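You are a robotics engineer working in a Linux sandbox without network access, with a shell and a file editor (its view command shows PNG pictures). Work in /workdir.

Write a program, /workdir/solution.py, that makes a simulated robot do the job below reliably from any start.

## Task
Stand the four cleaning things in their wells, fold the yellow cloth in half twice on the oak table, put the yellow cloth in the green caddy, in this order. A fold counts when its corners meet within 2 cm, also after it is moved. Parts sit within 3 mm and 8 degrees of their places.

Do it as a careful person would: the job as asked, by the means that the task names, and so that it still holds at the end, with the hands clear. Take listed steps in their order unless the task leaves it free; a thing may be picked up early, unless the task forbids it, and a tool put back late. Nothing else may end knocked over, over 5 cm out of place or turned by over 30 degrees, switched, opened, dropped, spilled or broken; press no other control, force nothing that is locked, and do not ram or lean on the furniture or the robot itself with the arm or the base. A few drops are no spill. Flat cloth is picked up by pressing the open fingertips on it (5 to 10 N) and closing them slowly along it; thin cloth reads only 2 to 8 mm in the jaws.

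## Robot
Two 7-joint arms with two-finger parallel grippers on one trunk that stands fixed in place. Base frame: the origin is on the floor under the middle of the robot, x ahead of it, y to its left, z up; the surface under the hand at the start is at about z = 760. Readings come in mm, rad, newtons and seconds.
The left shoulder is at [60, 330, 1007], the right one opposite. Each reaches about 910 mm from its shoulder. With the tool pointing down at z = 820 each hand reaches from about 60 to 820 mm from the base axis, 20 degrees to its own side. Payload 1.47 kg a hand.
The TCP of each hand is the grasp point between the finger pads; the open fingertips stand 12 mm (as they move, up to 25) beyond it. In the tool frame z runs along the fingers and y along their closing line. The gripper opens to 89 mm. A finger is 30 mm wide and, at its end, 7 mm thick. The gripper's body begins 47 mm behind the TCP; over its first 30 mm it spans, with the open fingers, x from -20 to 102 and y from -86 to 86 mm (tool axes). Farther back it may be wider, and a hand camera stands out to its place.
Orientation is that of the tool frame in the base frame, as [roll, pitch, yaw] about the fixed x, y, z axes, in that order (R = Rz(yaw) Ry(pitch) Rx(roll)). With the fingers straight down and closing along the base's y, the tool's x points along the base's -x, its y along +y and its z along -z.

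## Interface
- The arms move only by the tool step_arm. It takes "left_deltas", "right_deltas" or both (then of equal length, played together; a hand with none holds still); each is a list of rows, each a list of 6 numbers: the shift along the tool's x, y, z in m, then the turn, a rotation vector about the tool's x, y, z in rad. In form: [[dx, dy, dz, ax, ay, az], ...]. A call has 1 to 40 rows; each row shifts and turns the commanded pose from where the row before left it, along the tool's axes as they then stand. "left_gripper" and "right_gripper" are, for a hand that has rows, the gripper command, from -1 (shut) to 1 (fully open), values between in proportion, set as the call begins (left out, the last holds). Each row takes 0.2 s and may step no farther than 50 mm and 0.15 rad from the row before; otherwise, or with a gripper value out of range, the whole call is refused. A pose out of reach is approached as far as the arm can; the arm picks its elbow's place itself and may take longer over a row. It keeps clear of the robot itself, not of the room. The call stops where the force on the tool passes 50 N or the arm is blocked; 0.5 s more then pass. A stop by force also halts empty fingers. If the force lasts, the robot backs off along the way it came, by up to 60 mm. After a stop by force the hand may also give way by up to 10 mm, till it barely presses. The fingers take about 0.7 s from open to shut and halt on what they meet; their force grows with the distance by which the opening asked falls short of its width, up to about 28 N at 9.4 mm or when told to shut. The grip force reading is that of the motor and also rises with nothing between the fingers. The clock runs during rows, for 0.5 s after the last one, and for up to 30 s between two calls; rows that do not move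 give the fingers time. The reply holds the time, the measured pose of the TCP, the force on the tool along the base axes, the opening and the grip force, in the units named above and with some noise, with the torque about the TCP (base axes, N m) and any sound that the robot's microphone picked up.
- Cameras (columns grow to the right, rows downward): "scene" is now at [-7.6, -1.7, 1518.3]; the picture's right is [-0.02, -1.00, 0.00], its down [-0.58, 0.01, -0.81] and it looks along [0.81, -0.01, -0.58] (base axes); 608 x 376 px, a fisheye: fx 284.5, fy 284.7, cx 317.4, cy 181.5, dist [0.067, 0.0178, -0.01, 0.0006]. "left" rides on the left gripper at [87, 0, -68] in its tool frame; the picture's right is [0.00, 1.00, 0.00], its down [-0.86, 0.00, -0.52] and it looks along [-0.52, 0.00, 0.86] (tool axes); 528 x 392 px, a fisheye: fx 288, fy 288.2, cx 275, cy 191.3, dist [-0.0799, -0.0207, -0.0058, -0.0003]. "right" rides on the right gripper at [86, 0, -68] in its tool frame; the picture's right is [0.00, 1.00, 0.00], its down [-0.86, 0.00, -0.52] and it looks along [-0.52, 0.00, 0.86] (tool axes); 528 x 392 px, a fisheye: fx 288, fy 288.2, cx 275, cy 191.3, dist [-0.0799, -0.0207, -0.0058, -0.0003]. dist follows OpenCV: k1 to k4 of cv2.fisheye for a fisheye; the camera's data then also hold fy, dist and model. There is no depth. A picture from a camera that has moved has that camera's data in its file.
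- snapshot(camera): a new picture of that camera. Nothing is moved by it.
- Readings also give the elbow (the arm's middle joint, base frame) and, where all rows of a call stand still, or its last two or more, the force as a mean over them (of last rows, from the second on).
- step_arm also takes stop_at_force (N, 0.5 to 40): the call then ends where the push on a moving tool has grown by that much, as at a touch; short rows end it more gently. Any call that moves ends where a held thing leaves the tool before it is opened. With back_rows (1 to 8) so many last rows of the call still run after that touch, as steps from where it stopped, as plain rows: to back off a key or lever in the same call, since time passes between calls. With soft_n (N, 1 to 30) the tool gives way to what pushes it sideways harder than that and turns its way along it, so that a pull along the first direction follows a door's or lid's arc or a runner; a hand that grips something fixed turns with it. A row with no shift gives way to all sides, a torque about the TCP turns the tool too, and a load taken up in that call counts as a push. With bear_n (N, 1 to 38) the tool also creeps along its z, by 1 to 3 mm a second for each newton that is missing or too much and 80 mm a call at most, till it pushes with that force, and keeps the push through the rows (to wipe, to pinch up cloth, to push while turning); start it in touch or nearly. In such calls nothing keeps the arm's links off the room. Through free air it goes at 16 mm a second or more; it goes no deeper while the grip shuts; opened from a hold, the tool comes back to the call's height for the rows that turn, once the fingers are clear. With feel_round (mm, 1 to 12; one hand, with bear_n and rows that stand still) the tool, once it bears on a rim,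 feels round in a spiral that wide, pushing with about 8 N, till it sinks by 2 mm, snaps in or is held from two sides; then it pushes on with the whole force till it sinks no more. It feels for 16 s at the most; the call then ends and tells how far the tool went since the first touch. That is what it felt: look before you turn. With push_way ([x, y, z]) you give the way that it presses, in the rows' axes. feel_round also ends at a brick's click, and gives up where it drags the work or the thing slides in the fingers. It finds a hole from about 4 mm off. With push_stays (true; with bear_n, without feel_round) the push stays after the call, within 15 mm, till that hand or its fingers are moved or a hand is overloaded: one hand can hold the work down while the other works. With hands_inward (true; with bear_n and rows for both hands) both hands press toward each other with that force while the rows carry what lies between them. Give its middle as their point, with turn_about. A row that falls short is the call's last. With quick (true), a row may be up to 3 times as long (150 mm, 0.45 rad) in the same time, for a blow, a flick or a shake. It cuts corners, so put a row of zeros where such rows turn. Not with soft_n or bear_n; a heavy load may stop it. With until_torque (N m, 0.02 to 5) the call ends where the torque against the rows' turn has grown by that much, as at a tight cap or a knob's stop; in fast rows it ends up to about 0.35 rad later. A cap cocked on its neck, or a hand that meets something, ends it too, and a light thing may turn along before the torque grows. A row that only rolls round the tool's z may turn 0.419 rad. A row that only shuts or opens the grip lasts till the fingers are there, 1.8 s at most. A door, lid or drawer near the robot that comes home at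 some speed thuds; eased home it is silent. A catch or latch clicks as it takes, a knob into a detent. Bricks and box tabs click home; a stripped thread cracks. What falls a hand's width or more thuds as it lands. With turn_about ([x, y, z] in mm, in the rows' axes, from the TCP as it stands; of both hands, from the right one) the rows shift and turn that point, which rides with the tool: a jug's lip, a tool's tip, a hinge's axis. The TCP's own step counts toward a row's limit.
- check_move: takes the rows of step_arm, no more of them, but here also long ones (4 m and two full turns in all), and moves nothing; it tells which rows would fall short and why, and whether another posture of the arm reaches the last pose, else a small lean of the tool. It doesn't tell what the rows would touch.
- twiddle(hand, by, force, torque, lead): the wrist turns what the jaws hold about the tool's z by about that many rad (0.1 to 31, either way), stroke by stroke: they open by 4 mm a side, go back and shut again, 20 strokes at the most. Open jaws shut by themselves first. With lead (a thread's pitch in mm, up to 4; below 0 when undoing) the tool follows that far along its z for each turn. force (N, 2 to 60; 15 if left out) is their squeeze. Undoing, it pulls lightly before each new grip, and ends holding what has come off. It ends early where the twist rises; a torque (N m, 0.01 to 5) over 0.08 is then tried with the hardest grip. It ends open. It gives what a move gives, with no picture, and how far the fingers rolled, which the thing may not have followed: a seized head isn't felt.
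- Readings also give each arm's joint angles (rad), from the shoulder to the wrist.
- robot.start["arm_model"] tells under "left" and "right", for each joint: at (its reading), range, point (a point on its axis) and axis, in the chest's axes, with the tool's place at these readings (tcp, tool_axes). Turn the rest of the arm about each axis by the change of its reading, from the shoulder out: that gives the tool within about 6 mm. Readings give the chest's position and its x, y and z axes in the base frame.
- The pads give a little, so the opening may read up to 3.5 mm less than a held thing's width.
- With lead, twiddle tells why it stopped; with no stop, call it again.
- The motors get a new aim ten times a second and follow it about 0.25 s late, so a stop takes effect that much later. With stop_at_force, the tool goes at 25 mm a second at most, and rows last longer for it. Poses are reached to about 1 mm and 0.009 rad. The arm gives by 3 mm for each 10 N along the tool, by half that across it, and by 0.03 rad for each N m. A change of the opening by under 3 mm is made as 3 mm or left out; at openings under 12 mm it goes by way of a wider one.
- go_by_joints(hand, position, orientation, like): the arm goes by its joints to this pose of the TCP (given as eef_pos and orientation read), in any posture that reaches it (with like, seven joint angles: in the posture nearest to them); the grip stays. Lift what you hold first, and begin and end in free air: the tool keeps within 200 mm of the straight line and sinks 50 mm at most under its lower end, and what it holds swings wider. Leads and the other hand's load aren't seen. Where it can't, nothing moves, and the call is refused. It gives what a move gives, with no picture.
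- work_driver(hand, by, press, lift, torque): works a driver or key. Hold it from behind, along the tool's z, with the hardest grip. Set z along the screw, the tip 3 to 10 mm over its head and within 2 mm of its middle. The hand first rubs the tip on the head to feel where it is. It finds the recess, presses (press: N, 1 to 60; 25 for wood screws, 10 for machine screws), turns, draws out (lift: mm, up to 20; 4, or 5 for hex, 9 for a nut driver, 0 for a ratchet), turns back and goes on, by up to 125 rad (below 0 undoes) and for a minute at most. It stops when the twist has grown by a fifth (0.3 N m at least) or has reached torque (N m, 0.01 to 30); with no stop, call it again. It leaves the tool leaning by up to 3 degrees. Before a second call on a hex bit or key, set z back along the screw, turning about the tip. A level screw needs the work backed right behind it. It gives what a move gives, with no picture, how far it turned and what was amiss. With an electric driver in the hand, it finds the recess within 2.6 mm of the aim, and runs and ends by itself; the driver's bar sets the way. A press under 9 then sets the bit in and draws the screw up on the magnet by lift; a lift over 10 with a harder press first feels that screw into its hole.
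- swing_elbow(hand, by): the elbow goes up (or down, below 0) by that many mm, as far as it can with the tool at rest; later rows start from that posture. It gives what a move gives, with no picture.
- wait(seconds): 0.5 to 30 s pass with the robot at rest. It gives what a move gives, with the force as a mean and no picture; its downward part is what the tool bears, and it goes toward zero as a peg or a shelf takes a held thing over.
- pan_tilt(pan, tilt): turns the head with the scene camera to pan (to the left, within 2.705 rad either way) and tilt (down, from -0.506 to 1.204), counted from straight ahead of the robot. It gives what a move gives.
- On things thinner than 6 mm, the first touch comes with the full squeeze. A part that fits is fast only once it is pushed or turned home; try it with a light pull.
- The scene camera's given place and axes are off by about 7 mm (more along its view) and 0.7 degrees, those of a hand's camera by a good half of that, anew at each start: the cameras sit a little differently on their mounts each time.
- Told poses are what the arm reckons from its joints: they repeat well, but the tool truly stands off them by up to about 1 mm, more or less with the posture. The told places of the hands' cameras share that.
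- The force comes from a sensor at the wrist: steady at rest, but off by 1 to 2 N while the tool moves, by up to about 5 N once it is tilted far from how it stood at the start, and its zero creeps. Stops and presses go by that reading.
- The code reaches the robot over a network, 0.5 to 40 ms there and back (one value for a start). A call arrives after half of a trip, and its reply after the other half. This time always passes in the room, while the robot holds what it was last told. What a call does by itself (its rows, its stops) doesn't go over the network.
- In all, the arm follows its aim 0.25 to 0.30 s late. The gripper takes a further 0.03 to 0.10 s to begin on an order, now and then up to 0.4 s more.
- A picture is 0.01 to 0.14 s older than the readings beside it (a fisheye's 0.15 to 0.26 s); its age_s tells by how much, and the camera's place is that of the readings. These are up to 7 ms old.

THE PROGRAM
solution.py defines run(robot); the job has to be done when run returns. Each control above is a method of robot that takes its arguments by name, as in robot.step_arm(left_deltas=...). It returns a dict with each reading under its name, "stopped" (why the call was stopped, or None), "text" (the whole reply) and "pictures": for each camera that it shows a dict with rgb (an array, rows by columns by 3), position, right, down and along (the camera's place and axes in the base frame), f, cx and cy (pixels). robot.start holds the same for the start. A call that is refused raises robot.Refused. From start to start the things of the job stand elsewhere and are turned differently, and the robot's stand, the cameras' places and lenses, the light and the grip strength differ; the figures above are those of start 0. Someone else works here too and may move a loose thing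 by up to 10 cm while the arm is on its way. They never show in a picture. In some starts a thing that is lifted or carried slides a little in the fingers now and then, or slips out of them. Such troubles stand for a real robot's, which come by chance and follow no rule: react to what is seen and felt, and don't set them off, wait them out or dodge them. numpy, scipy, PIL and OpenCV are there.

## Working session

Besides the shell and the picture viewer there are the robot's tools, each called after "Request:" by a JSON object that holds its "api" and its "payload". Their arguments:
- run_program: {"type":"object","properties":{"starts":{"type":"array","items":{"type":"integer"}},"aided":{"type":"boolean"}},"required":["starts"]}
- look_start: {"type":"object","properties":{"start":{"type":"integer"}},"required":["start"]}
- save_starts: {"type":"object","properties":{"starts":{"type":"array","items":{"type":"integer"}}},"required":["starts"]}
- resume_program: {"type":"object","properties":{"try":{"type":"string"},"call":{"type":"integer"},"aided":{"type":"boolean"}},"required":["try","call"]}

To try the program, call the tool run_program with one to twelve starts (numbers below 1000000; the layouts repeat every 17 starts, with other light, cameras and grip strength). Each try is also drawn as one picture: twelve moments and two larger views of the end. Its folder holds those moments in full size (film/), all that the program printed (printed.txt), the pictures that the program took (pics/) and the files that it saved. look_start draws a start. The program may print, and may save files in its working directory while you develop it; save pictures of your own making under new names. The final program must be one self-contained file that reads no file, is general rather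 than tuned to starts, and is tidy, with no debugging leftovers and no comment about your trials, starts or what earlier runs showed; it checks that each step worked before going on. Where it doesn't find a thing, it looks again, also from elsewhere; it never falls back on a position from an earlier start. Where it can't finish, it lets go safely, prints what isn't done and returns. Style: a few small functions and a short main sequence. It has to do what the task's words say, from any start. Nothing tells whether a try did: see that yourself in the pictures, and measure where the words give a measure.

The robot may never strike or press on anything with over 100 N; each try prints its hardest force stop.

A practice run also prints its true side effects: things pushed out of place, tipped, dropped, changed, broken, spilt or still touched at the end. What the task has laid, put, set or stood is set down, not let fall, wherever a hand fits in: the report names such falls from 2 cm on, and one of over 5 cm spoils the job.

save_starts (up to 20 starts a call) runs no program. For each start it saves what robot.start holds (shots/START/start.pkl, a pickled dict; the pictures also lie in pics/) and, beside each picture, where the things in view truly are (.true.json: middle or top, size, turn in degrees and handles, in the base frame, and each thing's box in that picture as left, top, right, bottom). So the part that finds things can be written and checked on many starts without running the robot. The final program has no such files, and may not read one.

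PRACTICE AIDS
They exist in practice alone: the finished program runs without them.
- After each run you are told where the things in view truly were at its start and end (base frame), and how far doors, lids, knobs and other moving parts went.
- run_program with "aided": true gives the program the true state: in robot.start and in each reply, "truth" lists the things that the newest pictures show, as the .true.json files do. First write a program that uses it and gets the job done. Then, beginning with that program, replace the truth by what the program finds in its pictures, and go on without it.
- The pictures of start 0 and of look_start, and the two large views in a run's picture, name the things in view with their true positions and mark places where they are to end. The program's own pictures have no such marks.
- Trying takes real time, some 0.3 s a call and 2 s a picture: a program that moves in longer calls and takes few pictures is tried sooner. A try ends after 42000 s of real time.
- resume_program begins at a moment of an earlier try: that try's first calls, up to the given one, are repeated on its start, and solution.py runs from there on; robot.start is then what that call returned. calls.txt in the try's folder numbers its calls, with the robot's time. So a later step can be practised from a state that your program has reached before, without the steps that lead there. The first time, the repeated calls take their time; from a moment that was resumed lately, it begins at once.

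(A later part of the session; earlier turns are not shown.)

Request:
{"api": "run_program", "payload": {"starts": [235,236,237,238,239,240,241,242,243,244,245,246]}}

```text
start 235: the program ran to its end; ended at 419 s after 263 calls; force stops 0; side effects: none; picture: runs/112_start235/film.png
truly, at the start (base frame, mm): green caddy middle [554.0, 6.0, 773.0], turned 180.0 degrees; screen spray middle [444.0, 238.0, 818.0], turned 29.0 degrees; alcohol bottle middle [561.0, 195.0, 805.0], turned -46.0 degrees; swab tube middle [701.0, 206.0, 804.0], turned 26.0 degrees; lens brush middle [645.0, 172.0, 805.0], turned -75.0 degrees; yellow cloth middle [550.0, -303.0, 774.0], its own corners [[583.0, -238.0, 767.0], [514.0, -280.0, 761.0], [488.0, -410.0, 761.0], [656.0, -278.0, 761.0]], 28% lying open; green caddy top [525.0, 6.0, 764.0], turned 180.0 degrees; mains connector middle [715.0, -26.0, 767.0], turned 0.0 degrees
truly, at the end (base frame, mm): green caddy middle [554.0, 6.0, 773.0], turned 180.0 degrees; screen spray middle [648.0, -62.0, 822.0], turned -42.0 degrees; alcohol bottle middle [648.0, -7.0, 809.0], turned -121.0 degrees; swab tube middle [649.0, 42.0, 808.0], turned -49.0 degrees; lens brush middle [649.0, 82.0, 809.0], turned 56.0 degrees; yellow cloth middle [518.0, 1.0, 773.0], its own corners [[461.0, 73.0, 766.0], [467.0, 67.0, 773.0], [463.0, 78.0, 773.0], [461.0, 75.0, 770.0]], 23% lying open; oak table top [920.0, -520.0, 760.0], turned -90.0 degrees; green caddy top [525.0, 6.0, 764.0], turned 180.0 degrees; mains connector middle [715.0, -26.0, 767.0], turned 0.0 degrees; parts dish middle [715.0, -690.0, 770.0], turned -90.0 degrees; fan tester switch middle [705.0, -142.0, 788.0], turned to -9.0 degrees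 (shut -9.0, open 9.0); cover screw middle [565.0, -838.0, 799.0], turned -94.0 degrees; load switch middle [829.0, -19.0, 818.0], turned to -9.0 degrees (shut -9.0, open 9.0); cover screw middle [605.0, -841.0, 799.0], turned -94.0 degrees; current dial middle [827.0, -77.0, 825.0], turned to -0.0 degrees (shut 0.0, open 240.0); fan tester middle [740.0, -150.0, 776.0], turned -90.0 degrees
truly, parts that move: fan tester switch turns from -9 (shut) to 9 (open) degrees: -9 at the start, -9 to -9 on the way, -9 at the end; load switch turns from -9 (shut) to 9 (open) degrees: -9 at the start, -9 to -9 on the way, -9 at the end; current dial turns from 0 (shut) to 240 (open) degrees: -0 at the start, -0 to -0 on the way, -0 at the end; power block switch turns from -9 (shut) to 9 (open) degrees: -9 at the start, -9 to -9 on the way, -9 at the end; quiet fan rotor turns from 0 (shut) to 360 (open) degrees: 0 at the start, 0 to 0 on the way, 0 at the end
Done.

start 236: the program ran to its end; ended at 422 s after 258 calls; force stops 0; side effects: none; picture: runs/112_start236/film.png
truly, at the start (base frame, mm): green caddy middle [571.0, 46.0, 773.0], turned -87.0 degrees; screen spray middle [623.0, 341.0, 818.0], turned 77.0 degrees; alcohol bottle middle [567.0, 255.0, 805.0], turned 153.0 degrees; swab tube middle [761.0, 267.0, 804.0], turned -140.0 degrees; lens brush middle [802.0, 322.0, 805.0], turned -115.0 degrees; yellow cloth middle [579.0, -235.0, 776.0], its own corners [[555.0, -160.0, 761.0], [535.0, -248.0, 761.0], [624.0, -363.0, 761.0], [650.0, -136.0, 761.0]], 29% lying open; green caddy top [573.0, 17.0, 764.0], turned -87.0 degrees; fan tester switch middle [755.0, -42.0, 788.0], turned to -9.0 degrees (shut -9.0, open 9.0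); fan tester middle [790.0, -50.0, 776.0], turned -90.0 degrees
truly, at the end (base frame, mm): green caddy middle [573.0, 46.0, 773.0], turned -87.0 degrees; screen spray middle [634.0, 143.0, 822.0], turned 75.0 degrees; alcohol bottle middle [580.0, 141.0, 809.0], turned -132.0 degrees; swab tube middle [532.0, 139.0, 808.0], turned -128.0 degrees; lens brush middle [490.0, 137.0, 809.0], turned 169.0 degrees; yellow cloth middle [578.0, 11.0, 772.0], its own corners [[512.0, -58.0, 765.0], [524.0, -52.0, 773.0], [513.0, -60.0, 769.0], [511.0, -57.0, 766.0]], 23% lying open; oak table top [970.0, -420.0, 760.0], turned -90.0 degrees; green caddy top [574.0, 17.0, 764.0], turned -87.0 degrees; cover screw middle [615.0, -738.0, 799.0], turned -94.0 degrees; cover screw middle [655.0, -741.0, 799.0], turned -94.0 degrees; mains connector middle [765.0, 73.0, 767.0], turned 0.0 degrees; fan tester switch middle [755.0, -42.0, 788.0], turned to -9.0 degrees (shut -9.0, open 9.0); parts dish middle [765.0, -590.0, 770.0], turned -90.0 degrees; brick cover middle [630.0, -815.0, 797.0], turned -94.0 degrees; cross screwdriver middle [505.0, -830.0, 775.0], turned -88.0 degrees; fan tester middle [790.0, -50.0, 776.0], turned -90.0 degrees
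truly, parts that move: fan tester switch turns from -9 (shut) to 9 (open) degrees: -9 at the start, -9 to -9 on the way, -9 at the end; load switch turns from -9 (shut) to 9 (open) degrees: -9 at the start, -9 to -9 on the way, -9 at the end; current dial turns from 0 (shut) to 240 (open) degrees: -0 at the start, -0 to -0 on the way, -0 at the end; power block switch turns from -9 (shut) to 9 (open) degrees: -9 at the start, -9 to -9 on the way, -9 at the end
Done.

start 237: the program ran to its end; ended at 432 s after 271 calls; force stops 0; side effects: none; picture: runs/112_start237/film.png
truly, at the start (base frame, mm): green caddy middle [585.0, 153.0, 773.0], turned -90.0 degrees; screen spray middle [722.0, 419.0, 818.0], turned 24.0 degrees; alcohol bottle middle [572.0, 388.0, 805.0], turned 172.0 degrees; swab tube middle [737.0, 303.0, 804.0], turned 143.0 degrees; lens brush middle [657.0, 381.0, 805.0], turned -113.0 degrees; yellow cloth middle [564.0, -162.0, 775.0], its own corners [[593.0, -96.0, 765.0], [531.0, -148.0, 761.0], [517.0, -283.0, 761.0], [671.0, -125.0, 761.0]], 29% lying open; green caddy top [585.0, 124.0, 764.0], turned -90.0 degrees; mains connector middle [765.0, 123.0, 767.0], turned 0.0 degrees; load switch middle [879.0, 131.0, 818.0], turned to -9.0 degrees (shut -9.0, open 9.0); mains lead middle [929.0, 342.0, 778.0]
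truly, at the end (base frame, mm): green caddy middle [586.0, 153.0, 773.0], turned -90.0 degrees; screen spray middle [653.0, 247.0, 822.0], turned 17.0 degrees; alcohol bottle middle [597.0, 247.0, 809.0], turned 164.0 degrees; swab tube middle [549.0, 246.0, 808.0], turned 171.0 degrees; lens brush middle [508.0, 248.0, 809.0], turned 8.0 degrees; yellow cloth middle [585.0, 127.0, 772.0], its own corners [[523.0, 57.0, 769.0], [532.0, 57.0, 772.0], [524.0, 50.0, 772.0], [524.0, 58.0, 770.0]], 24% lying open; oak table top [970.0, -370.0, 760.0], turned -90.0 degrees; green caddy top [586.0, 124.0, 764.0], turned -90.0 degrees; cover screw middle [615.0, -688.0, 799.0], turned -94.0 degrees; cover screw middle [655.0, -691.0, 799.0], turned -94.0 degrees; brick cover middle [630.0, -765.0, 797.0], turned -94.0 degrees; cross screwdriver middle [505.0, -780.0, 775.0], turned -88.0 degrees; mains connector middle [765.0, 123.0, 767.0], turned 0.0 degrees; grey power brick middle [630.0, -765.0, 777.0], turned -94.0 degrees; parts dish middle [765.0, -540.0, 770.0], turned -90.0 degrees; fan tester switch middle [755.0, 8.0, 788.0], turned to -9.0 degrees (shut -9.0, open 9.0)
truly, parts that move: load switch turns from -9 (shut) to 9 (open) degrees: -9 at the start, -9 to -9 on the way, -9 at the end; fan tester switch turns from -9 (shut) to 9 (open) degrees: -9 at the start, -9 to -9 on the way, -9 at the end; current dial turns from 0 (shut) to 240 (open) degrees: -0 at the start, -0 to -0 on the way, -0 at the end
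Done.

start 238: the program ran to its end; ended at 434 s after 266 calls; force stops 0; side effects: none; picture: runs/112_start238/film.png
truly, at the start (base frame, mm): green caddy middle [556.0, 246.0, 773.0], turned -87.0 degrees; screen spray middle [718.0, 230.0, 818.0], turned 180.0 degrees; alcohol bottle middle [601.0, 478.0, 805.0], turned -126.0 degrees; swab tube middle [761.0, 456.0, 804.0], turned 131.0 degrees; lens brush middle [615.0, 419.0, 805.0], turned -114.0 degrees; yellow cloth middle [586.0, -189.0, 775.0], its own corners [[614.0, -121.0, 767.0], [551.0, -170.0, 761.0], [543.0, -313.0, 761.0], [700.0, -167.0, 762.0]], 27% lying open; green caddy top [557.0, 217.0, 764.0], turned -87.0 degrees; fan tester switch middle [755.0, 58.0, 788.0], turned to -9.0 degrees (shut -9.0, open 9.0)
truly, at the end (base frame, mm): green caddy middle [556.0, 246.0, 773.0], turned -87.0 degrees; screen spray middle [619.0, 343.0, 822.0], turned -165.0 degrees; alcohol bottle middle [563.0, 340.0, 809.0], turned -142.0 degrees; swab tube middle [514.0, 339.0, 808.0], turned 124.0 degrees; lens brush middle [474.0, 336.0, 809.0], turned -36.0 degrees; yellow cloth middle [559.0, 219.0, 773.0], its own corners [[499.0, 153.0, 765.0], [500.0, 151.0, 775.0], [499.0, 141.0, 774.0], [500.0, 147.0, 769.0]], 22% lying open; green caddy top [557.0, 217.0, 764.0], turned -87.0 degrees; cover screw middle [615.0, -638.0, 799.0], turned -94.0 degrees; cover screw middle [655.0, -641.0, 799.0], turned -94.0 degrees; brick cover middle [630.0, -715.0, 797.0], turned -94.0 degrees; cross screwdriver middle [505.0, -730.0, 775.0], turned -88.0 degrees; grey power brick middle [630.0, -715.0, 777.0], turned -94.0 degrees; cover screw middle [605.0, -789.0, 799.0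], turned -94.0 degrees; cover screw middle [645.0, -792.0, 799.0], turned -94.0 degrees; parts dish middle [765.0, -490.0, 770.0], turned -90.0 degrees; mains connector middle [765.0, 174.0, 767.0], turned 0.0 degrees
truly, parts that move: fan tester switch turns from -9 (shut) to 9 (open) degrees: -9 at the start, -9 to -9 on the way, -9 at the end; load switch turns from -9 (shut) to 9 (open) degrees: -9 at the start, -9 to -9 on the way, -9 at the end; current dial turns from 0 (shut) to 240 (open) degrees: -0 at the start, -0 to -0 on the way, -0 at the end; quiet fan rotor turns from 0 (shut) to 360 (open) degrees: 0 at the start, 0 to 0 on the way, 0 at the end; blower rotor turns from 0 (shut) to 360 (open) degrees: 0 at the start, 0 to 0 on the way, 0 at the end
Done.

start 239: the program ran to its end; ended at 427 s after 262 calls; force stops 0; side effects: none; picture: runs/112_start239/film.png
truly, at the start (base frame, mm): green caddy middle [561.0, 137.0, 773.0], turned 74.0 degrees; screen spray middle [745.0, 388.0, 818.0], turned -130.0 degrees; alcohol bottle middle [471.0, 366.0, 805.0], turned 39.0 degrees; swab tube middle [521.0, 478.0, 804.0], turned 45.0 degrees; lens brush middle [592.0, 329.0, 805.0], turned -108.0 degrees; yellow cloth middle [640.0, -189.0, 777.0], its own corners [[630.0, -119.0, 775.0], [603.0, -195.0, 761.0], [634.0, -328.0, 761.0], [720.0, -107.0, 761.0]], 31% lying open; green caddy top [569.0, 165.0, 764.0], turned 74.0 degrees
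truly, at the end (base frame, mm): green caddy middle [561.0, 136.0, 773.0], turned 74.0 degrees; screen spray middle [473.0, 65.0, 822.0], turned -169.0 degrees; alcohol bottle middle [525.0, 49.0, 809.0], turned 18.0 degrees; swab tube middle [571.0, 35.0, 808.0], turned 6.0 degrees; lens brush middle [610.0, 24.0, 809.0], turned -122.0 degrees; yellow cloth middle [572.0, 161.0, 772.0], its own corners [[498.0, 104.0, 765.0], [501.0, 111.0, 772.0], [492.0, 106.0, 767.0], [497.0, 103.0, 767.0]], 24% lying open; oak table top [970.0, -320.0, 760.0], turned -90.0 degrees; green caddy top [569.0, 164.0, 764.0], turned 74.0 degrees; cover screw middle [615.0, -638.0, 799.0], turned -94.0 degrees; cover screw middle [655.0, -641.0, 799.0], turned -94.0 degrees; brick cover middle [630.0, -715.0, 797.0], turned -94.0 degrees; cross screwdriver middle [505.0, -730.0, 775.0], turned -88.0 degrees; grey power brick middle [630.0, -715.0, 777.0], turned -94.0 degrees; cover screw middle [605.0, -790.0, 799.0], turned -94.0 degrees; mains connector middle [765.0, 173.0, 767.0], turned 0.0 degrees; cover screw middle [644.0, -792.0, 799.0], turned -94.0 degrees
truly, parts that move: fan tester switch turns from -9 (shut) to 9 (open) degrees: -9 at the start, -9 to -9 on the way, -9 at the end; current dial turns from 0 (shut) to 240 (open) degrees: -0 at the start, -0 to -0 on the way, -0 at the end; load switch turns from -9 (shut) to 9 (open) degrees: -9 at the start, -9 to -9 on the way, -9 at the end; quiet fan rotor turns from 0 (shut) to 360 (open) degrees: 0 at the start, 0 to 0 on the way, 0 at the end
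Done.

start 240: the program ran to its end; ended at 416 s after 253 calls; force stops 0; side effects: none; picture: runs/112_start240/film.png
truly, at the start (base frame, mm): green caddy middle [591.0, 18.0, 773.0], turned -105.0 degrees; screen spray middle [544.0, 333.0, 818.0], turned 149.0 degrees; alcohol bottle middle [539.0, 224.0, 805.0], turned -149.0 degrees; swab tube middle [726.0, 286.0, 804.0], turned 84.0 degrees; lens brush middle [788.0, 270.0, 805.0], turned -53.0 degrees; yellow cloth middle [547.0, -363.0, 775.0], its own corners [[544.0, -278.0, 767.0], [511.0, -359.0, 761.0], [529.0, -490.0, 761.0], [638.0, -295.0, 761.0]], 29% lying open; green caddy top [584.0, -10.0, 764.0], turned -105.0 degrees; fan tester switch middle [755.0, -92.0, 788.0], turned to -9.0 degrees (shut -9.0, open 9.0)
truly, at the end (base frame, mm): green caddy middle [592.0, 18.0, 773.0], turned -105.0 degrees; screen spray middle [681.0, 92.0, 822.0], turned 136.0 degrees; alcohol bottle middle [627.0, 106.0, 809.0], turned -115.0 degrees; swab tube middle [581.0, 119.0, 808.0], turned 69.0 degrees; lens brush middle [541.0, 128.0, 809.0], turned -105.0 degrees; yellow cloth middle [587.0, -21.0, 772.0], its own corners [[502.0, -58.0, 766.0], [511.0, -59.0, 774.0], [500.0, -62.0, 773.0], [501.0, -63.0, 770.0]], 23% lying open; oak table top [970.0, -470.0, 760.0], turned -90.0 degrees; green caddy top [584.0, -10.0, 764.0], turned -105.0 degrees; mains connector middle [765.0, 23.0, 767.0], turned 0.0 degrees; cover screw middle [615.0, -788.0, 799.0], turned -94.0 degrees; fan tester switch middle [755.0, -92.0, 788.0], turned to -9.0 degrees (shut -9.0, open 9.0); cover screw middle [655.0, -791.0, 799.0], turned -94.0 degrees; parts dish middle [765.0, -640.0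, 770.0], turned -90.0 degrees; load switch middle [879.0, 31.0, 818.0], turned to -9.0 degrees (shut -9.0, open 9.0); fan tester middle [790.0, -100.0, 776.0], turned -90.0 degrees; current dial middle [877.0, -27.0, 825.0], turned to -0.0 degrees (shut 0.0, open 240.0)
truly, parts that move: fan tester switch turns from -9 (shut) to 9 (open) degrees: -9 at the start, -9 to -9 on the way, -9 at the end; load switch turns from -9 (shut) to 9 (open) degrees: -9 at the start, -9 to -9 on the way, -9 at the end; current dial turns from 0 (shut) to 240 (open) degrees: -0 at the start, -0 to -0 on the way, -0 at the end; power block switch turns from -9 (shut) to 9 (open) degrees: -9 at the start, -9 to -9 on the way, -9 at the end; quiet fan rotor turns from 0 (shut) to 360 (open) degrees: 0 at the start, 0 to 0 on the way, 0 at the end
Done.

start 241: the program ran to its end; ended at 445 s after 277 calls; force stops 0; side effects: none; picture: runs/112_start241/film.png
truly, at the start (base frame, mm): green caddy middle [554.0, 147.0, 773.0], turned -94.0 degrees; screen spray middle [693.0, 365.0, 818.0], turned -27.0 degrees; alcohol bottle middle [568.0, 331.0, 805.0], turned 143.0 degrees; swab tube middle [456.0, 327.0, 804.0], turned -67.0 degrees; lens brush middle [595.0, 384.0, 805.0], turned -98.0 degrees; yellow cloth middle [502.0, -245.0, 777.0], its own corners [[535.0, -168.0, 771.0], [476.0, -237.0, 761.0], [454.0, -360.0, 761.0], [599.0, -231.0, 761.0]], 24% lying open; green caddy top [552.0, 118.0, 764.0], turned -94.0 degrees; fan tester switch middle [705.0, 8.0, 788.0], turned to -9.0 degrees (shut -9.0, open 9.0)
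truly, at the end (base frame, mm): green caddy middle [555.0, 147.0, 773.0], turned -94.0 degrees; screen spray middle [628.0, 236.0, 822.0], turned -40.0 degrees; alcohol bottle middle [573.0, 240.0, 809.0], turned -142.0 degrees; swab tube middle [524.0, 243.0, 808.0], turned -52.0 degrees; lens brush middle [484.0, 247.0, 809.0], turned 123.0 degrees; yellow cloth middle [556.0, 116.0, 774.0], its own corners [[498.0, 47.0, 765.0], [491.0, 54.0, 774.0], [486.0, 47.0, 774.0], [494.0, 46.0, 767.0]], 24% lying open; oak table top [920.0, -370.0, 760.0], turned -90.0 degrees; green caddy top [553.0, 118.0, 764.0], turned -94.0 degrees; cover screw middle [565.0, -688.0, 799.0], turned -94.0 degrees; cover screw middle [605.0, -691.0, 799.0], turned -94.0 degrees; brick cover middle [580.0, -765.0, 797.0], turned -94.0 degrees; parts dish middle [715.0, -540.0, 770.0], turned -90.0 degrees; mains connector middle [715.0, 123.0, 767.0], turned 0.0 degrees; grey power brick middle [580.0, -765.0, 777.0], turned -94.0 degrees; cross screwdriver middle [455.0, -780.0, 775.0], turned -88.0 degrees; fan tester switch middle [705.0, 8.0, 788.0], turned to -9.0 degrees (shut -9.0, open 9.0)
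truly, parts that move: fan tester switch turns from -9 (shut) to 9 (open) degrees: -9 at the start, -9 to -9 on the way, -9 at the end; current dial turns from 0 (shut) to 240 (open) degrees: -0 at the start, -0 to -0 on the way, -0 at the end; load switch turns from -9 (shut) to 9 (open) degrees: -9 at the start, -9 to -9 on the way, -9 at the end; quiet fan rotor turns from 0 (shut) to 360 (open) degrees: 0 at the start, 0 to 0 on the way, 0 at the end
Done.

start 242: the program ran to its end; ended at 415 s after 254 calls; force stops 0; side effects: none; picture: runs/112_start242/film.png
truly, at the start (base frame, mm): green caddy middle [454.0, 161.0, 773.0], turned -90.0 degrees; screen spray middle [701.0, 235.0, 818.0], turned 43.0 degrees; alcohol bottle middle [397.0, 371.0, 805.0], turned -63.0 degrees; swab tube middle [456.0, 377.0, 804.0], turned -136.0 degrees; lens brush middle [696.0, 388.0, 805.0], turned -99.0 degrees; yellow cloth middle [473.0, -270.0, 777.0], its own corners [[504.0, -208.0, 761.0], [432.0, -256.0, 761.0], [405.0, -385.0, 761.0], [579.0, -250.0, 761.0]], 27% lying open; green caddy top [454.0, 132.0, 764.0], turned -90.0 degrees; fan tester switch middle [655.0, 8.0, 788.0], turned to -9.0 degrees (shut -9.0, open 9.0); fan tester middle [690.0, 0.0, 776.0], turned -90.0 degrees; fan tester battery middle [732.0, 0.0, 771.0], turned -90.0 degrees; mains connector middle [665.0, 123.0, 767.0], turned 0.0 degrees; current dial middle [777.0, 73.0, 825.0], turned to -0.0 degrees (shut 0.0, open 240.0); cross screwdriver middle [853.0, -211.0, 773.0], turned -29.0 degrees; base cover middle [791.0, -319.0, 800.0], turned -94.0 degrees
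truly, at the end (base frame, mm): green caddy middle [455.0, 161.0, 773.0], turned -91.0 degrees; screen spray middle [522.0, 255.0, 822.0], turned 51.0 degrees; alcohol bottle middle [467.0, 254.0, 809.0], turned -106.0 degrees; swab tube middle [419.0, 255.0, 808.0], turned -147.0 degrees; lens brush middle [378.0, 255.0, 809.0], turned -142.0 degrees; yellow cloth middle [461.0, 130.0, 773.0], its own corners [[398.0, 62.0, 765.0], [401.0, 69.0, 774.0], [397.0, 57.0, 770.0], [395.0, 60.0, 766.0]], 23% lying open; oak table top [870.0, -370.0, 760.0], turned -90.0 degrees; green caddy top [455.0, 132.0, 764.0], turned -91.0 degrees; cover screw middle [515.0, -688.0, 799.0], turned -94.0 degrees; cover screw middle [555.0, -691.0, 799.0], turned -94.0 degrees; parts dish middle [665.0, -540.0, 770.0], turned -90.0 degrees; brick cover middle [530.0, -765.0, 797.0], turned -94.0 degrees; grey power brick middle [530.0, -765.0, 777.0], turned -94.0 degrees; mains connector middle [665.0, 123.0, 767.0], turned 0.0 degrees; cross screwdriver middle [405.0, -780.0, 775.0], turned -88.0 degrees; case screw middle [759.0, -393.0, 802.0], turned -62.0 degrees
truly, parts that move: fan tester switch turns from -9 (shut) to 9 (open) degrees: -9 at the start, -9 to -9 on the way, -9 at the end; current dial turns from 0 (shut) to 240 (open) degrees: -0 at the start, -0 to -0 on the way, -0 at the end; load switch turns from -9 (shut) to 9 (open) degrees: -9 at the start, -9 to -9 on the way, -9 at the end; power block switch turns from -9 (shut) to 9 (open) degrees: -9 at the start, -9 to -9 on the way, -9 at the end
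Done.

start 243: the program ran to its end; ended at 418 s after 257 calls; force stops 0; side effects: none; picture: runs/112_start243/film.png
truly, at the start (base frame, mm): green caddy middle [532.0, 247.0, 773.0], turned -172.0 degrees; screen spray middle [577.0, 442.0, 818.0], turned 170.0 degrees; alcohol bottle middle [724.0, 472.0, 805.0], turned -3.0 degrees; swab tube middle [482.0, 467.0, 804.0], turned 84.0 degrees; lens brush middle [716.0, 394.0, 805.0], turned -84.0 degrees; yellow cloth middle [547.0, -99.0, 777.0], its own corners [[581.0, -36.0, 768.0], [516.0, -81.0, 761.0], [515.0, -222.0, 761.0], [649.0, -79.0, 762.0]], 25% lying open; green caddy top [503.0, 243.0, 764.0], turned -172.0 degrees; fan tester switch middle [705.0, 58.0, 788.0], turned to -9.0 degrees (shut -9.0, open 9.0); fan tester middle [741.0, 50.0, 776.0], turned -90.0 degrees; fan tester battery middle [782.0, 50.0, 771.0], turned -90.0 degrees; mains connector middle [715.0, 173.0, 767.0], turned 0.0 degrees
truly, at the end (base frame, mm): green caddy middle [533.0, 245.0, 773.0], turned -172.0 degrees; screen spray middle [635.0, 191.0, 822.0], turned 76.0 degrees; alcohol bottle middle [628.0, 246.0, 809.0], turned -91.0 degrees; swab tube middle [622.0, 293.0, 808.0], turned -115.0 degrees; lens brush middle [616.0, 335.0, 809.0], turned -36.0 degrees; yellow cloth middle [502.0, 238.0, 772.0], its own corners [[425.0, 283.0, 767.0], [430.0, 291.0, 774.0], [422.0, 295.0, 772.0], [427.0, 296.0, 765.0]], 24% lying open; green caddy top [504.0, 241.0, 764.0], turned -172.0 degrees; cover screw middle [565.0, -638.0, 799.0], turned -94.0 degrees; cover screw middle [605.0, -641.0, 799.0], turned -94.0 degrees; brick cover middle [580.0, -715.0, 797.0], turned -94.0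 degrees; grey power brick middle [580.0, -715.0, 777.0], turned -94.0 degrees; cross screwdriver middle [455.0, -730.0, 775.0], turned -88.0 degrees; parts dish middle [715.0, -490.0, 770.0], turned -90.0 degrees; cover screw middle [555.0, -790.0, 799.0], turned -94.0 degrees; cover screw middle [594.0, -792.0, 799.0], turned -94.0 degrees; mains connector middle [715.0, 173.0, 767.0], turned 0.0 degrees
truly, parts that move: fan tester switch turns from -9 (shut) to 9 (open) degrees: -9 at the start, -9 to -9 on the way, -9 at the end; current dial turns from 0 (shut) to 240 (open) degrees: -0 at the start, -0 to -0 on the way, -0 at the end; load switch turns from -9 (shut) to 9 (open) degrees: -9 at the start, -9 to -9 on the way, -9 at the end; power block switch turns from -9 (shut) to 9 (open) degrees: -9 at the start, -9 to -9 on the way, -9 at the end; quiet fan rotor turns from 0 (shut) to 360 (open) degrees: 0 at the start, 0 to 0 on the way, 0 at the end; blower rotor turns from 0 (shut) to 360 (open) degrees: 0 at the start, 0 to 0 on the way, 0 at the end
Done.

start 244: the program ran to its end; ended at 638 s after 406 calls; force stops 0; side effects: none; picture: runs/112_start244/film.png
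truly, at the start (base frame, mm): green caddy middle [534.0, 80.0, 773.0], turned -98.0 degrees; screen spray middle [402.0, 386.0, 818.0], turned -33.0 degrees; alcohol bottle middle [500.0, 369.0, 805.0], turned 42.0 degrees; swab tube middle [550.0, 303.0, 804.0], turned 35.0 degrees; lens brush middle [695.0, 321.0, 805.0], turned -124.0 degrees; yellow cloth middle [468.0, -270.0, 774.0], its own corners [[473.0, -204.0, 768.0], [436.0, -271.0, 761.0], [483.0, -402.0, 761.0], [534.0, -187.0, 761.0]], 27% lying open; green caddy top [529.0, 51.0, 764.0], turned -98.0 degrees; fan tester switch middle [705.0, -42.0, 788.0], turned to -9.0 degrees (shut -9.0, open 9.0)
truly, at the end (base frame, mm): green caddy middle [535.0, 79.0, 773.0], turned -99.0 degrees; screen spray middle [616.0, 161.0, 822.0], turned -50.0 degrees; alcohol bottle middle [561.0, 170.0, 809.0], turned 26.0 degrees; swab tube middle [513.0, 177.0, 808.0], turned 37.0 degrees; lens brush middle [473.0, 183.0, 809.0], turned -143.0 degrees; yellow cloth middle [532.0, 52.0, 771.0], its own corners [[462.0, -11.0, 765.0], [462.0, -3.0, 773.0], [460.0, -8.0, 773.0], [457.0, -12.0, 767.0]], 23% lying open; oak table top [920.0, -420.0, 760.0], turned -90.0 degrees; green caddy top [531.0, 50.0, 764.0], turned -99.0 degrees; cover screw middle [565.0, -738.0, 799.0], turned -94.0 degrees; cover screw middle [605.0, -741.0, 799.0], turned -94.0 degrees; parts dish middle [715.0, -590.0, 770.0], turned -90.0 degrees; mains connector middle [715.0, 73.0, 767.0], turned 0.0 degrees; brick cover middle [580.0, -815.0, 797.0], turned -94.0 degrees; fan tester switch middle [705.0, -42.0, 788.0], turned to -9.0 degrees (shut -9.0, open 9.0); grey power brick middle [580.0, -815.0, 777.0], turned -94.0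 degrees; load switch middle [829.0, 81.0, 818.0], turned to -9.0 degrees (shut -9.0, open 9.0)
truly, parts that move: fan tester switch turns from -9 (shut) to 9 (open) degrees: -9 at the start, -9 to -9 on the way, -9 at the end; load switch turns from -9 (shut) to 9 (open) degrees: -9 at the start, -9 to -9 on the way, -9 at the end; current dial turns from 0 (shut) to 240 (open) degrees: -0 at the start, -0 to -0 on the way, -0 at the end; power block switch turns from -9 (shut) to 9 (open) degrees: -9 at the start, -9 to -9 on the way, -9 at the end; blower rotor turns from 0 (shut) to 360 (open) degrees: 0 at the start, 0 to 0 on the way, 0 at the end
Done.

start 245: the program ran to its end; ended at 474 s after 301 calls; force stops 0; side effects: none; picture: runs/112_start245/film.png
truly, at the start (base frame, mm): green caddy middle [597.0, 51.0, 773.0], turned -94.0 degrees; screen spray middle [697.0, 237.0, 818.0], turned 176.0 degrees; alcohol bottle middle [568.0, 318.0, 805.0], turned 33.0 degrees; swab tube middle [778.0, 268.0, 804.0], turned -141.0 degrees; lens brush middle [610.0, 215.0, 805.0], turned -107.0 degrees; yellow cloth middle [598.0, -306.0, 774.0], its own corners [[617.0, -236.0, 761.0], [557.0, -301.0, 761.0], [596.0, -440.0, 761.0], [692.0, -270.0, 761.0]], 25% lying open; green caddy top [595.0, 22.0, 764.0], turned -94.0 degrees; fan tester switch middle [755.0, -42.0, 788.0], turned to -9.0 degrees (shut -9.0, open 9.0)
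truly, at the end (base frame, mm): green caddy middle [598.0, 51.0, 773.0], turned -94.0 degrees; screen spray middle [670.0, 139.0, 822.0], turned 180.0 degrees; alcohol bottle middle [614.0, 144.0, 809.0], turned 35.0 degrees; swab tube middle [566.0, 146.0, 808.0], turned -139.0 degrees; lens brush middle [526.0, 150.0, 809.0], turned -5.0 degrees; yellow cloth middle [599.0, 16.0, 772.0], its own corners [[528.0, -47.0, 765.0], [538.0, -44.0, 772.0], [527.0, -50.0, 769.0], [525.0, -48.0, 767.0]], 23% lying open; oak table top [970.0, -420.0, 760.0], turned -90.0 degrees; green caddy top [596.0, 22.0, 764.0], turned -94.0 degrees; cover screw middle [615.0, -738.0, 799.0], turned -94.0 degrees; cover screw middle [655.0, -741.0, 799.0], turned -94.0 degrees; mains connector middle [765.0, 73.0, 767.0], turned 0.0 degrees; fan tester switch middle [755.0, -42.0, 788.0], turned to -9.0 degrees (shut -9.0, open 9.0); parts dish middle [765.0, -590.0, 770.0], turned -90.0 degrees; brick cover middle [630.0, -815.0, 797.0], turned -94.0 degrees; fan tester middle [790.0, -50.0, 776.0], turned -90.0 degrees; load switch middle [879.0, 81.0, 818.0], turned to -9.0 degrees (shut -9.0, open 9.0)
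truly, parts that move: fan tester switch turns from -9 (shut) to 9 (open) degrees: -9 at the start, -9 to -9 on the way, -9 at the end; load switch turns from -9 (shut) to 9 (open) degrees: -9 at the start, -9 to -9 on the way, -9 at the end; current dial turns from 0 (shut) to 240 (open) degrees: -0 at the start, -0 to -0 on the way, -0 at the end; power block switch turns from -9 (shut) to 9 (open) degrees: -9 at the start, -9 to -9 on the way, -9 at the end; blower rotor turns from 0 (shut) to 360 (open) degrees: 0 at the start, 0 to 0 on the way, 0 at the end; quiet fan rotor turns from 0 (shut) to 360 (open) degrees: 0 at the start, 0 to 0 on the way, 0 at the end
Done.

start 246: the program ran to its end; ended at 442 s after 272 calls; force stops 0; side effects: none; picture: runs/112_start246/film.png
truly, at the start (base frame, mm): green caddy middle [640.0, 100.0, 773.0], turned -86.0 degrees; screen spray middle [625.0, 379.0, 818.0], turned 126.0 degrees; alcohol bottle middle [735.0, 457.0, 805.0], turned -103.0 degrees; swab tube middle [537.0, 500.0, 804.0], turned 22.0 degrees; lens brush middle [742.0, 324.0, 805.0], turned -67.0 degrees; yellow cloth middle [684.0, -161.0, 776.0], its own corners [[696.0, -92.0, 765.0], [648.0, -161.0, 761.0], [686.0, -289.0, 767.0], [781.0, -112.0, 761.0]], 25% lying open; green caddy top [642.0, 71.0, 764.0], turned -86.0 degrees; fan tester switch middle [805.0, 58.0, 788.0], turned to -9.0 degrees (shut -9.0, open 9.0)
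truly, at the end (base frame, mm): green caddy middle [640.0, 100.0, 773.0], turned -86.0 degrees; screen spray middle [701.0, 198.0, 822.0], turned 127.0 degrees; alcohol bottle middle [646.0, 194.0, 809.0], turned -110.0 degrees; swab tube middle [598.0, 191.0, 808.0], turned 12.0 degrees; lens brush middle [556.0, 189.0, 809.0], turned -72.0 degrees; yellow cloth middle [648.0, 73.0, 771.0], its own corners [[585.0, 0.0, 767.0], [597.0, 1.0, 775.0], [586.0, -7.0, 770.0], [586.0, -1.0, 768.0]], 24% lying open; oak table top [1020.0, -320.0, 760.0], turned -90.0 degrees; green caddy top [642.0, 71.0, 764.0], turned -86.0 degrees; cover screw middle [665.0, -638.0, 799.0], turned -94.0 degrees; cover screw middle [705.0, -641.0, 799.0], turned -94.0 degrees; cross screwdriver middle [555.0, -730.0, 775.0], turned -88.0 degrees; brick cover middle [680.0, -715.0, 797.0], turned -94.0 degrees; fan tester switch middle [805.0, 58.0, 788.0], turned to -9.0 degrees (shut -9.0, open 9.0); mains connector middle [815.0, 173.0, 767.0], turned 0.0 degrees; grey power brick middle [680.0, -715.0, 777.0], turned -94.0 degrees; fan tester middle [841.0, 50.0, 776.0], turned -90.0 degrees
truly, parts that move: fan tester switch turns from -9 (shut) to 9 (open) degrees: -9 at the start, -9 to -9 on the way, -9 at the end; current dial turns from 0 (shut) to 240 (open) degrees: -0 at the start, -0 to -0 on the way, -0 at the end; load switch turns from -9 (shut) to 9 (open) degrees: -9 at the start, -9 to -9 on the way, -9 at the end; quiet fan rotor turns from 0 (shut) to 360 (open) degrees: 0 at the start, 0 to 0 on the way, 0 at the end
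Done.
```

```bash
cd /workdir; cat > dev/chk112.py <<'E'
import numpy as np, itertools
D={235:((554,6,180),[(648,-62),(648,-7),(649,42),(649,82)],(525,6),(518,1),[[461,73,766],[467,67,773],[463,78,773],[461,75,770]]),
236:((573,46,-87),[(634,143),(580,141),(532,139),(490,137)],(574,17),(578,11),[[512,-58,765],[524,-52,773],[513,-60,769],[511,-57,766]]),
237:((586,153,-90),[(653,247),(597,247),(549,246),(508,248)],(586,124),(585,127),[[523,57,769],[532,57,772],[524,50,772],[524,58,770]]),
238:((556,246,-87),[(619,343),(563,340),(514,339),(474,336)],(557,217),(559,219),[[499,153,765],[500,151,775],[499,141,774],[500,147,769]]),
239:((561,136,74),[(473,65),(525,49),(571,35),(610,24)],(569,164),(572,161),[[498,104,765],[501,111,772],[492,106,767],[497,103,767]]),
240:((592,18,-105),[(681,92),(627,106),(581,119),(541,128)],(584,-10),(587,-21),[[502,-58,766],[511,-59,774],[500,-62,773],[501,-63,770]]),
241:((555,147,-94),[(628,236),(573,240),(524,243),(484,247)],(553,118),(556,116),[[498,47,765],[491,54,774],[486,47,774],[494,46,767]]),
242:((455,161,-91),[(522,255),(467,254),(419,255),(378,255)],(455,132),(461,130),[[398,62,765],[401,69,774],[397,57,770],[395,60,766]]),
243:((533,245,-172),[(635,191),(628,246),(622,293),(616,335)],(504,241),(502,238),[[425,283,767],[430,291,774],[422,295,772],[427,296,765]]),
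244:((535,79,-99),[(616,161),(561,170),(513,177),(473,183)],(531,50),(532,52),[[462,-11,765],[462,-3,773],[460,-8,773],[457,-12,767]]),
245:((598,51,-94),[(670,139),(614,144),(566,146),(526,150)],(596,22),(599,16),[[528,-47,765],[538,-44,772],[527,-50,769],[525,-48,767]]),
246:((640,100,-86),[(701,198),(646,194),(598,191),(556,189)],(642,71),(648,73),[[585,0,767],[597,1,775],[586,-7,770],[586,-1,768]])}
for s,(c,it,tr,m,cs) in D.items():
    a=np.radians(c[2]);R=np.array([[np.cos(a),np.sin(a)],[-np.sin(a),np.cos(a)]])
    loc=[np.round(R@(np.array(p)-c[:2])).astype(int).tolist() for p in it]
    cs=np.array(cs,float);g=max(np.linalg.norm(p-q) for p,q in itertools.combinations(cs,2))
    cl=np.abs((cs[:,:2]-tr)@R.T).max(0)
    print(s,loc,'gap %.1f'%g,'corners max',cl.round(),'mid off',np.round(R@(np.array(m)-tr)))
E
python3 dev/chk112.py; grep -n "Item(\|^ITEMS" -A0 src/*.py | head; for s in 235 236 237 238 239 240 241 242 243 244 245 246; do echo -n "$s: "; cat runs/112_start$s/printed.txt | tr '\n' ' '; ls runs/112_start$s/pics/*.png | wc -l; done; ls runs/112_start244; head -5 runs/112_start244/calls.txt
```

```text
235 [[-94, 68], [-94, 13], [-95, -36], [-95, -76]] gap 11.7 corners max [64. 72.] mid off [7. 5.]
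236 [[-94, 66], [-95, 12], [-95, -36], [-95, -78]] gap 15.6 corners max [74. 67.] mid off [6. 4.]
237 [[-94, 67], [-94, 11], [-93, -37], [-95, -78]] gap 10.6 corners max [74. 63.] mid off [-3. -1.]
238 [[-94, 68], [-94, 12], [-95, -37], [-94, -77]] gap 15.0 corners max [73. 62.] mid off [-2.  2.]
239 [[-93, 65], [-94, 11], [-94, -37], [-94, -78]] gap 11.4 corners max [78. 58.] mid off [-2. -4.]
240 [[-95, 67], [-94, 11], [-95, -37], [-93, -78]] gap 12.1 corners max [73. 68.] mid off [10.  6.]
241 [[-94, 67], [-94, 11], [-94, -38], [-95, -78]] gap 15.0 corners max [76. 62.] mid off [2. 3.]
242 [[-95, 65], [-93, 10], [-93, -38], [-93, -79]] gap 13.5 corners max [76. 59.] mid off [2. 6.]
243 [[-93, 68], [-94, 12], [-95, -35], [-95, -78]] gap 13.3 corners max [74. 65.] mid off [2. 3.]
244 [[-94, 67], [-94, 11], [-93, -37], [-93, -78]] gap 11.9 corners max [73. 63.] mid off [-2.  1.]
245 [[-93, 66], [-94, 9], [-93, -39], [-94, -79]] gap 14.5 corners max [77. 66.] mid off [6. 3.]
246 [[-94, 68], [-93, 13], [-94, -36], [-95, -78]] gap 14.5 corners max [74. 62.] mid off [-2.  6.]
src/p1.py:28:ITEMS = (
src/p1.py:29:    Item('lens brush', 53, -77.2, ((0, 8.8), (1, 9), (40, 8.8), (60, 7), (72, 9.8), (80, 10.5), (87, 8.3), (90, 4.5)),
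--
src/p1.py:31:    Item('swab tube', 62, -36.4, ((0, 11.8), (1, 12), (74, 12), (75, 12.5), (86, 12.5), (88, 11.5)),
--
src/p1.py:33:    Item('alcohol bottle', 56, 11.6, ((0, 13.7), (3, 15), (60, 15), (70, 9.5), (89, 9.5), (90, 9.2)),
--
src/p1.py:35:    Item('screen spray', 78, 66.4, ((0, 17.3), (2, 18), (84, 18), (92, 9.5), (114, 9.5), (116, 8.5)),
235: Done. 50
236: Done. 50
237: Done. 51
238: Done. 51
239: Done. 50
240: Done. 49
241: Done. 52
242: Done. 48
243: Done. 50
244: Done. 86
245: Done. 57
246: Done. 51
calls.txt
film
film.png
pics
printed.txt
solution.py
1 1.5 s step_arm
2 10.1 s step_arm
3 12.2 s step_arm
4 13.2 s wait
5 13.3 s snapshot
```

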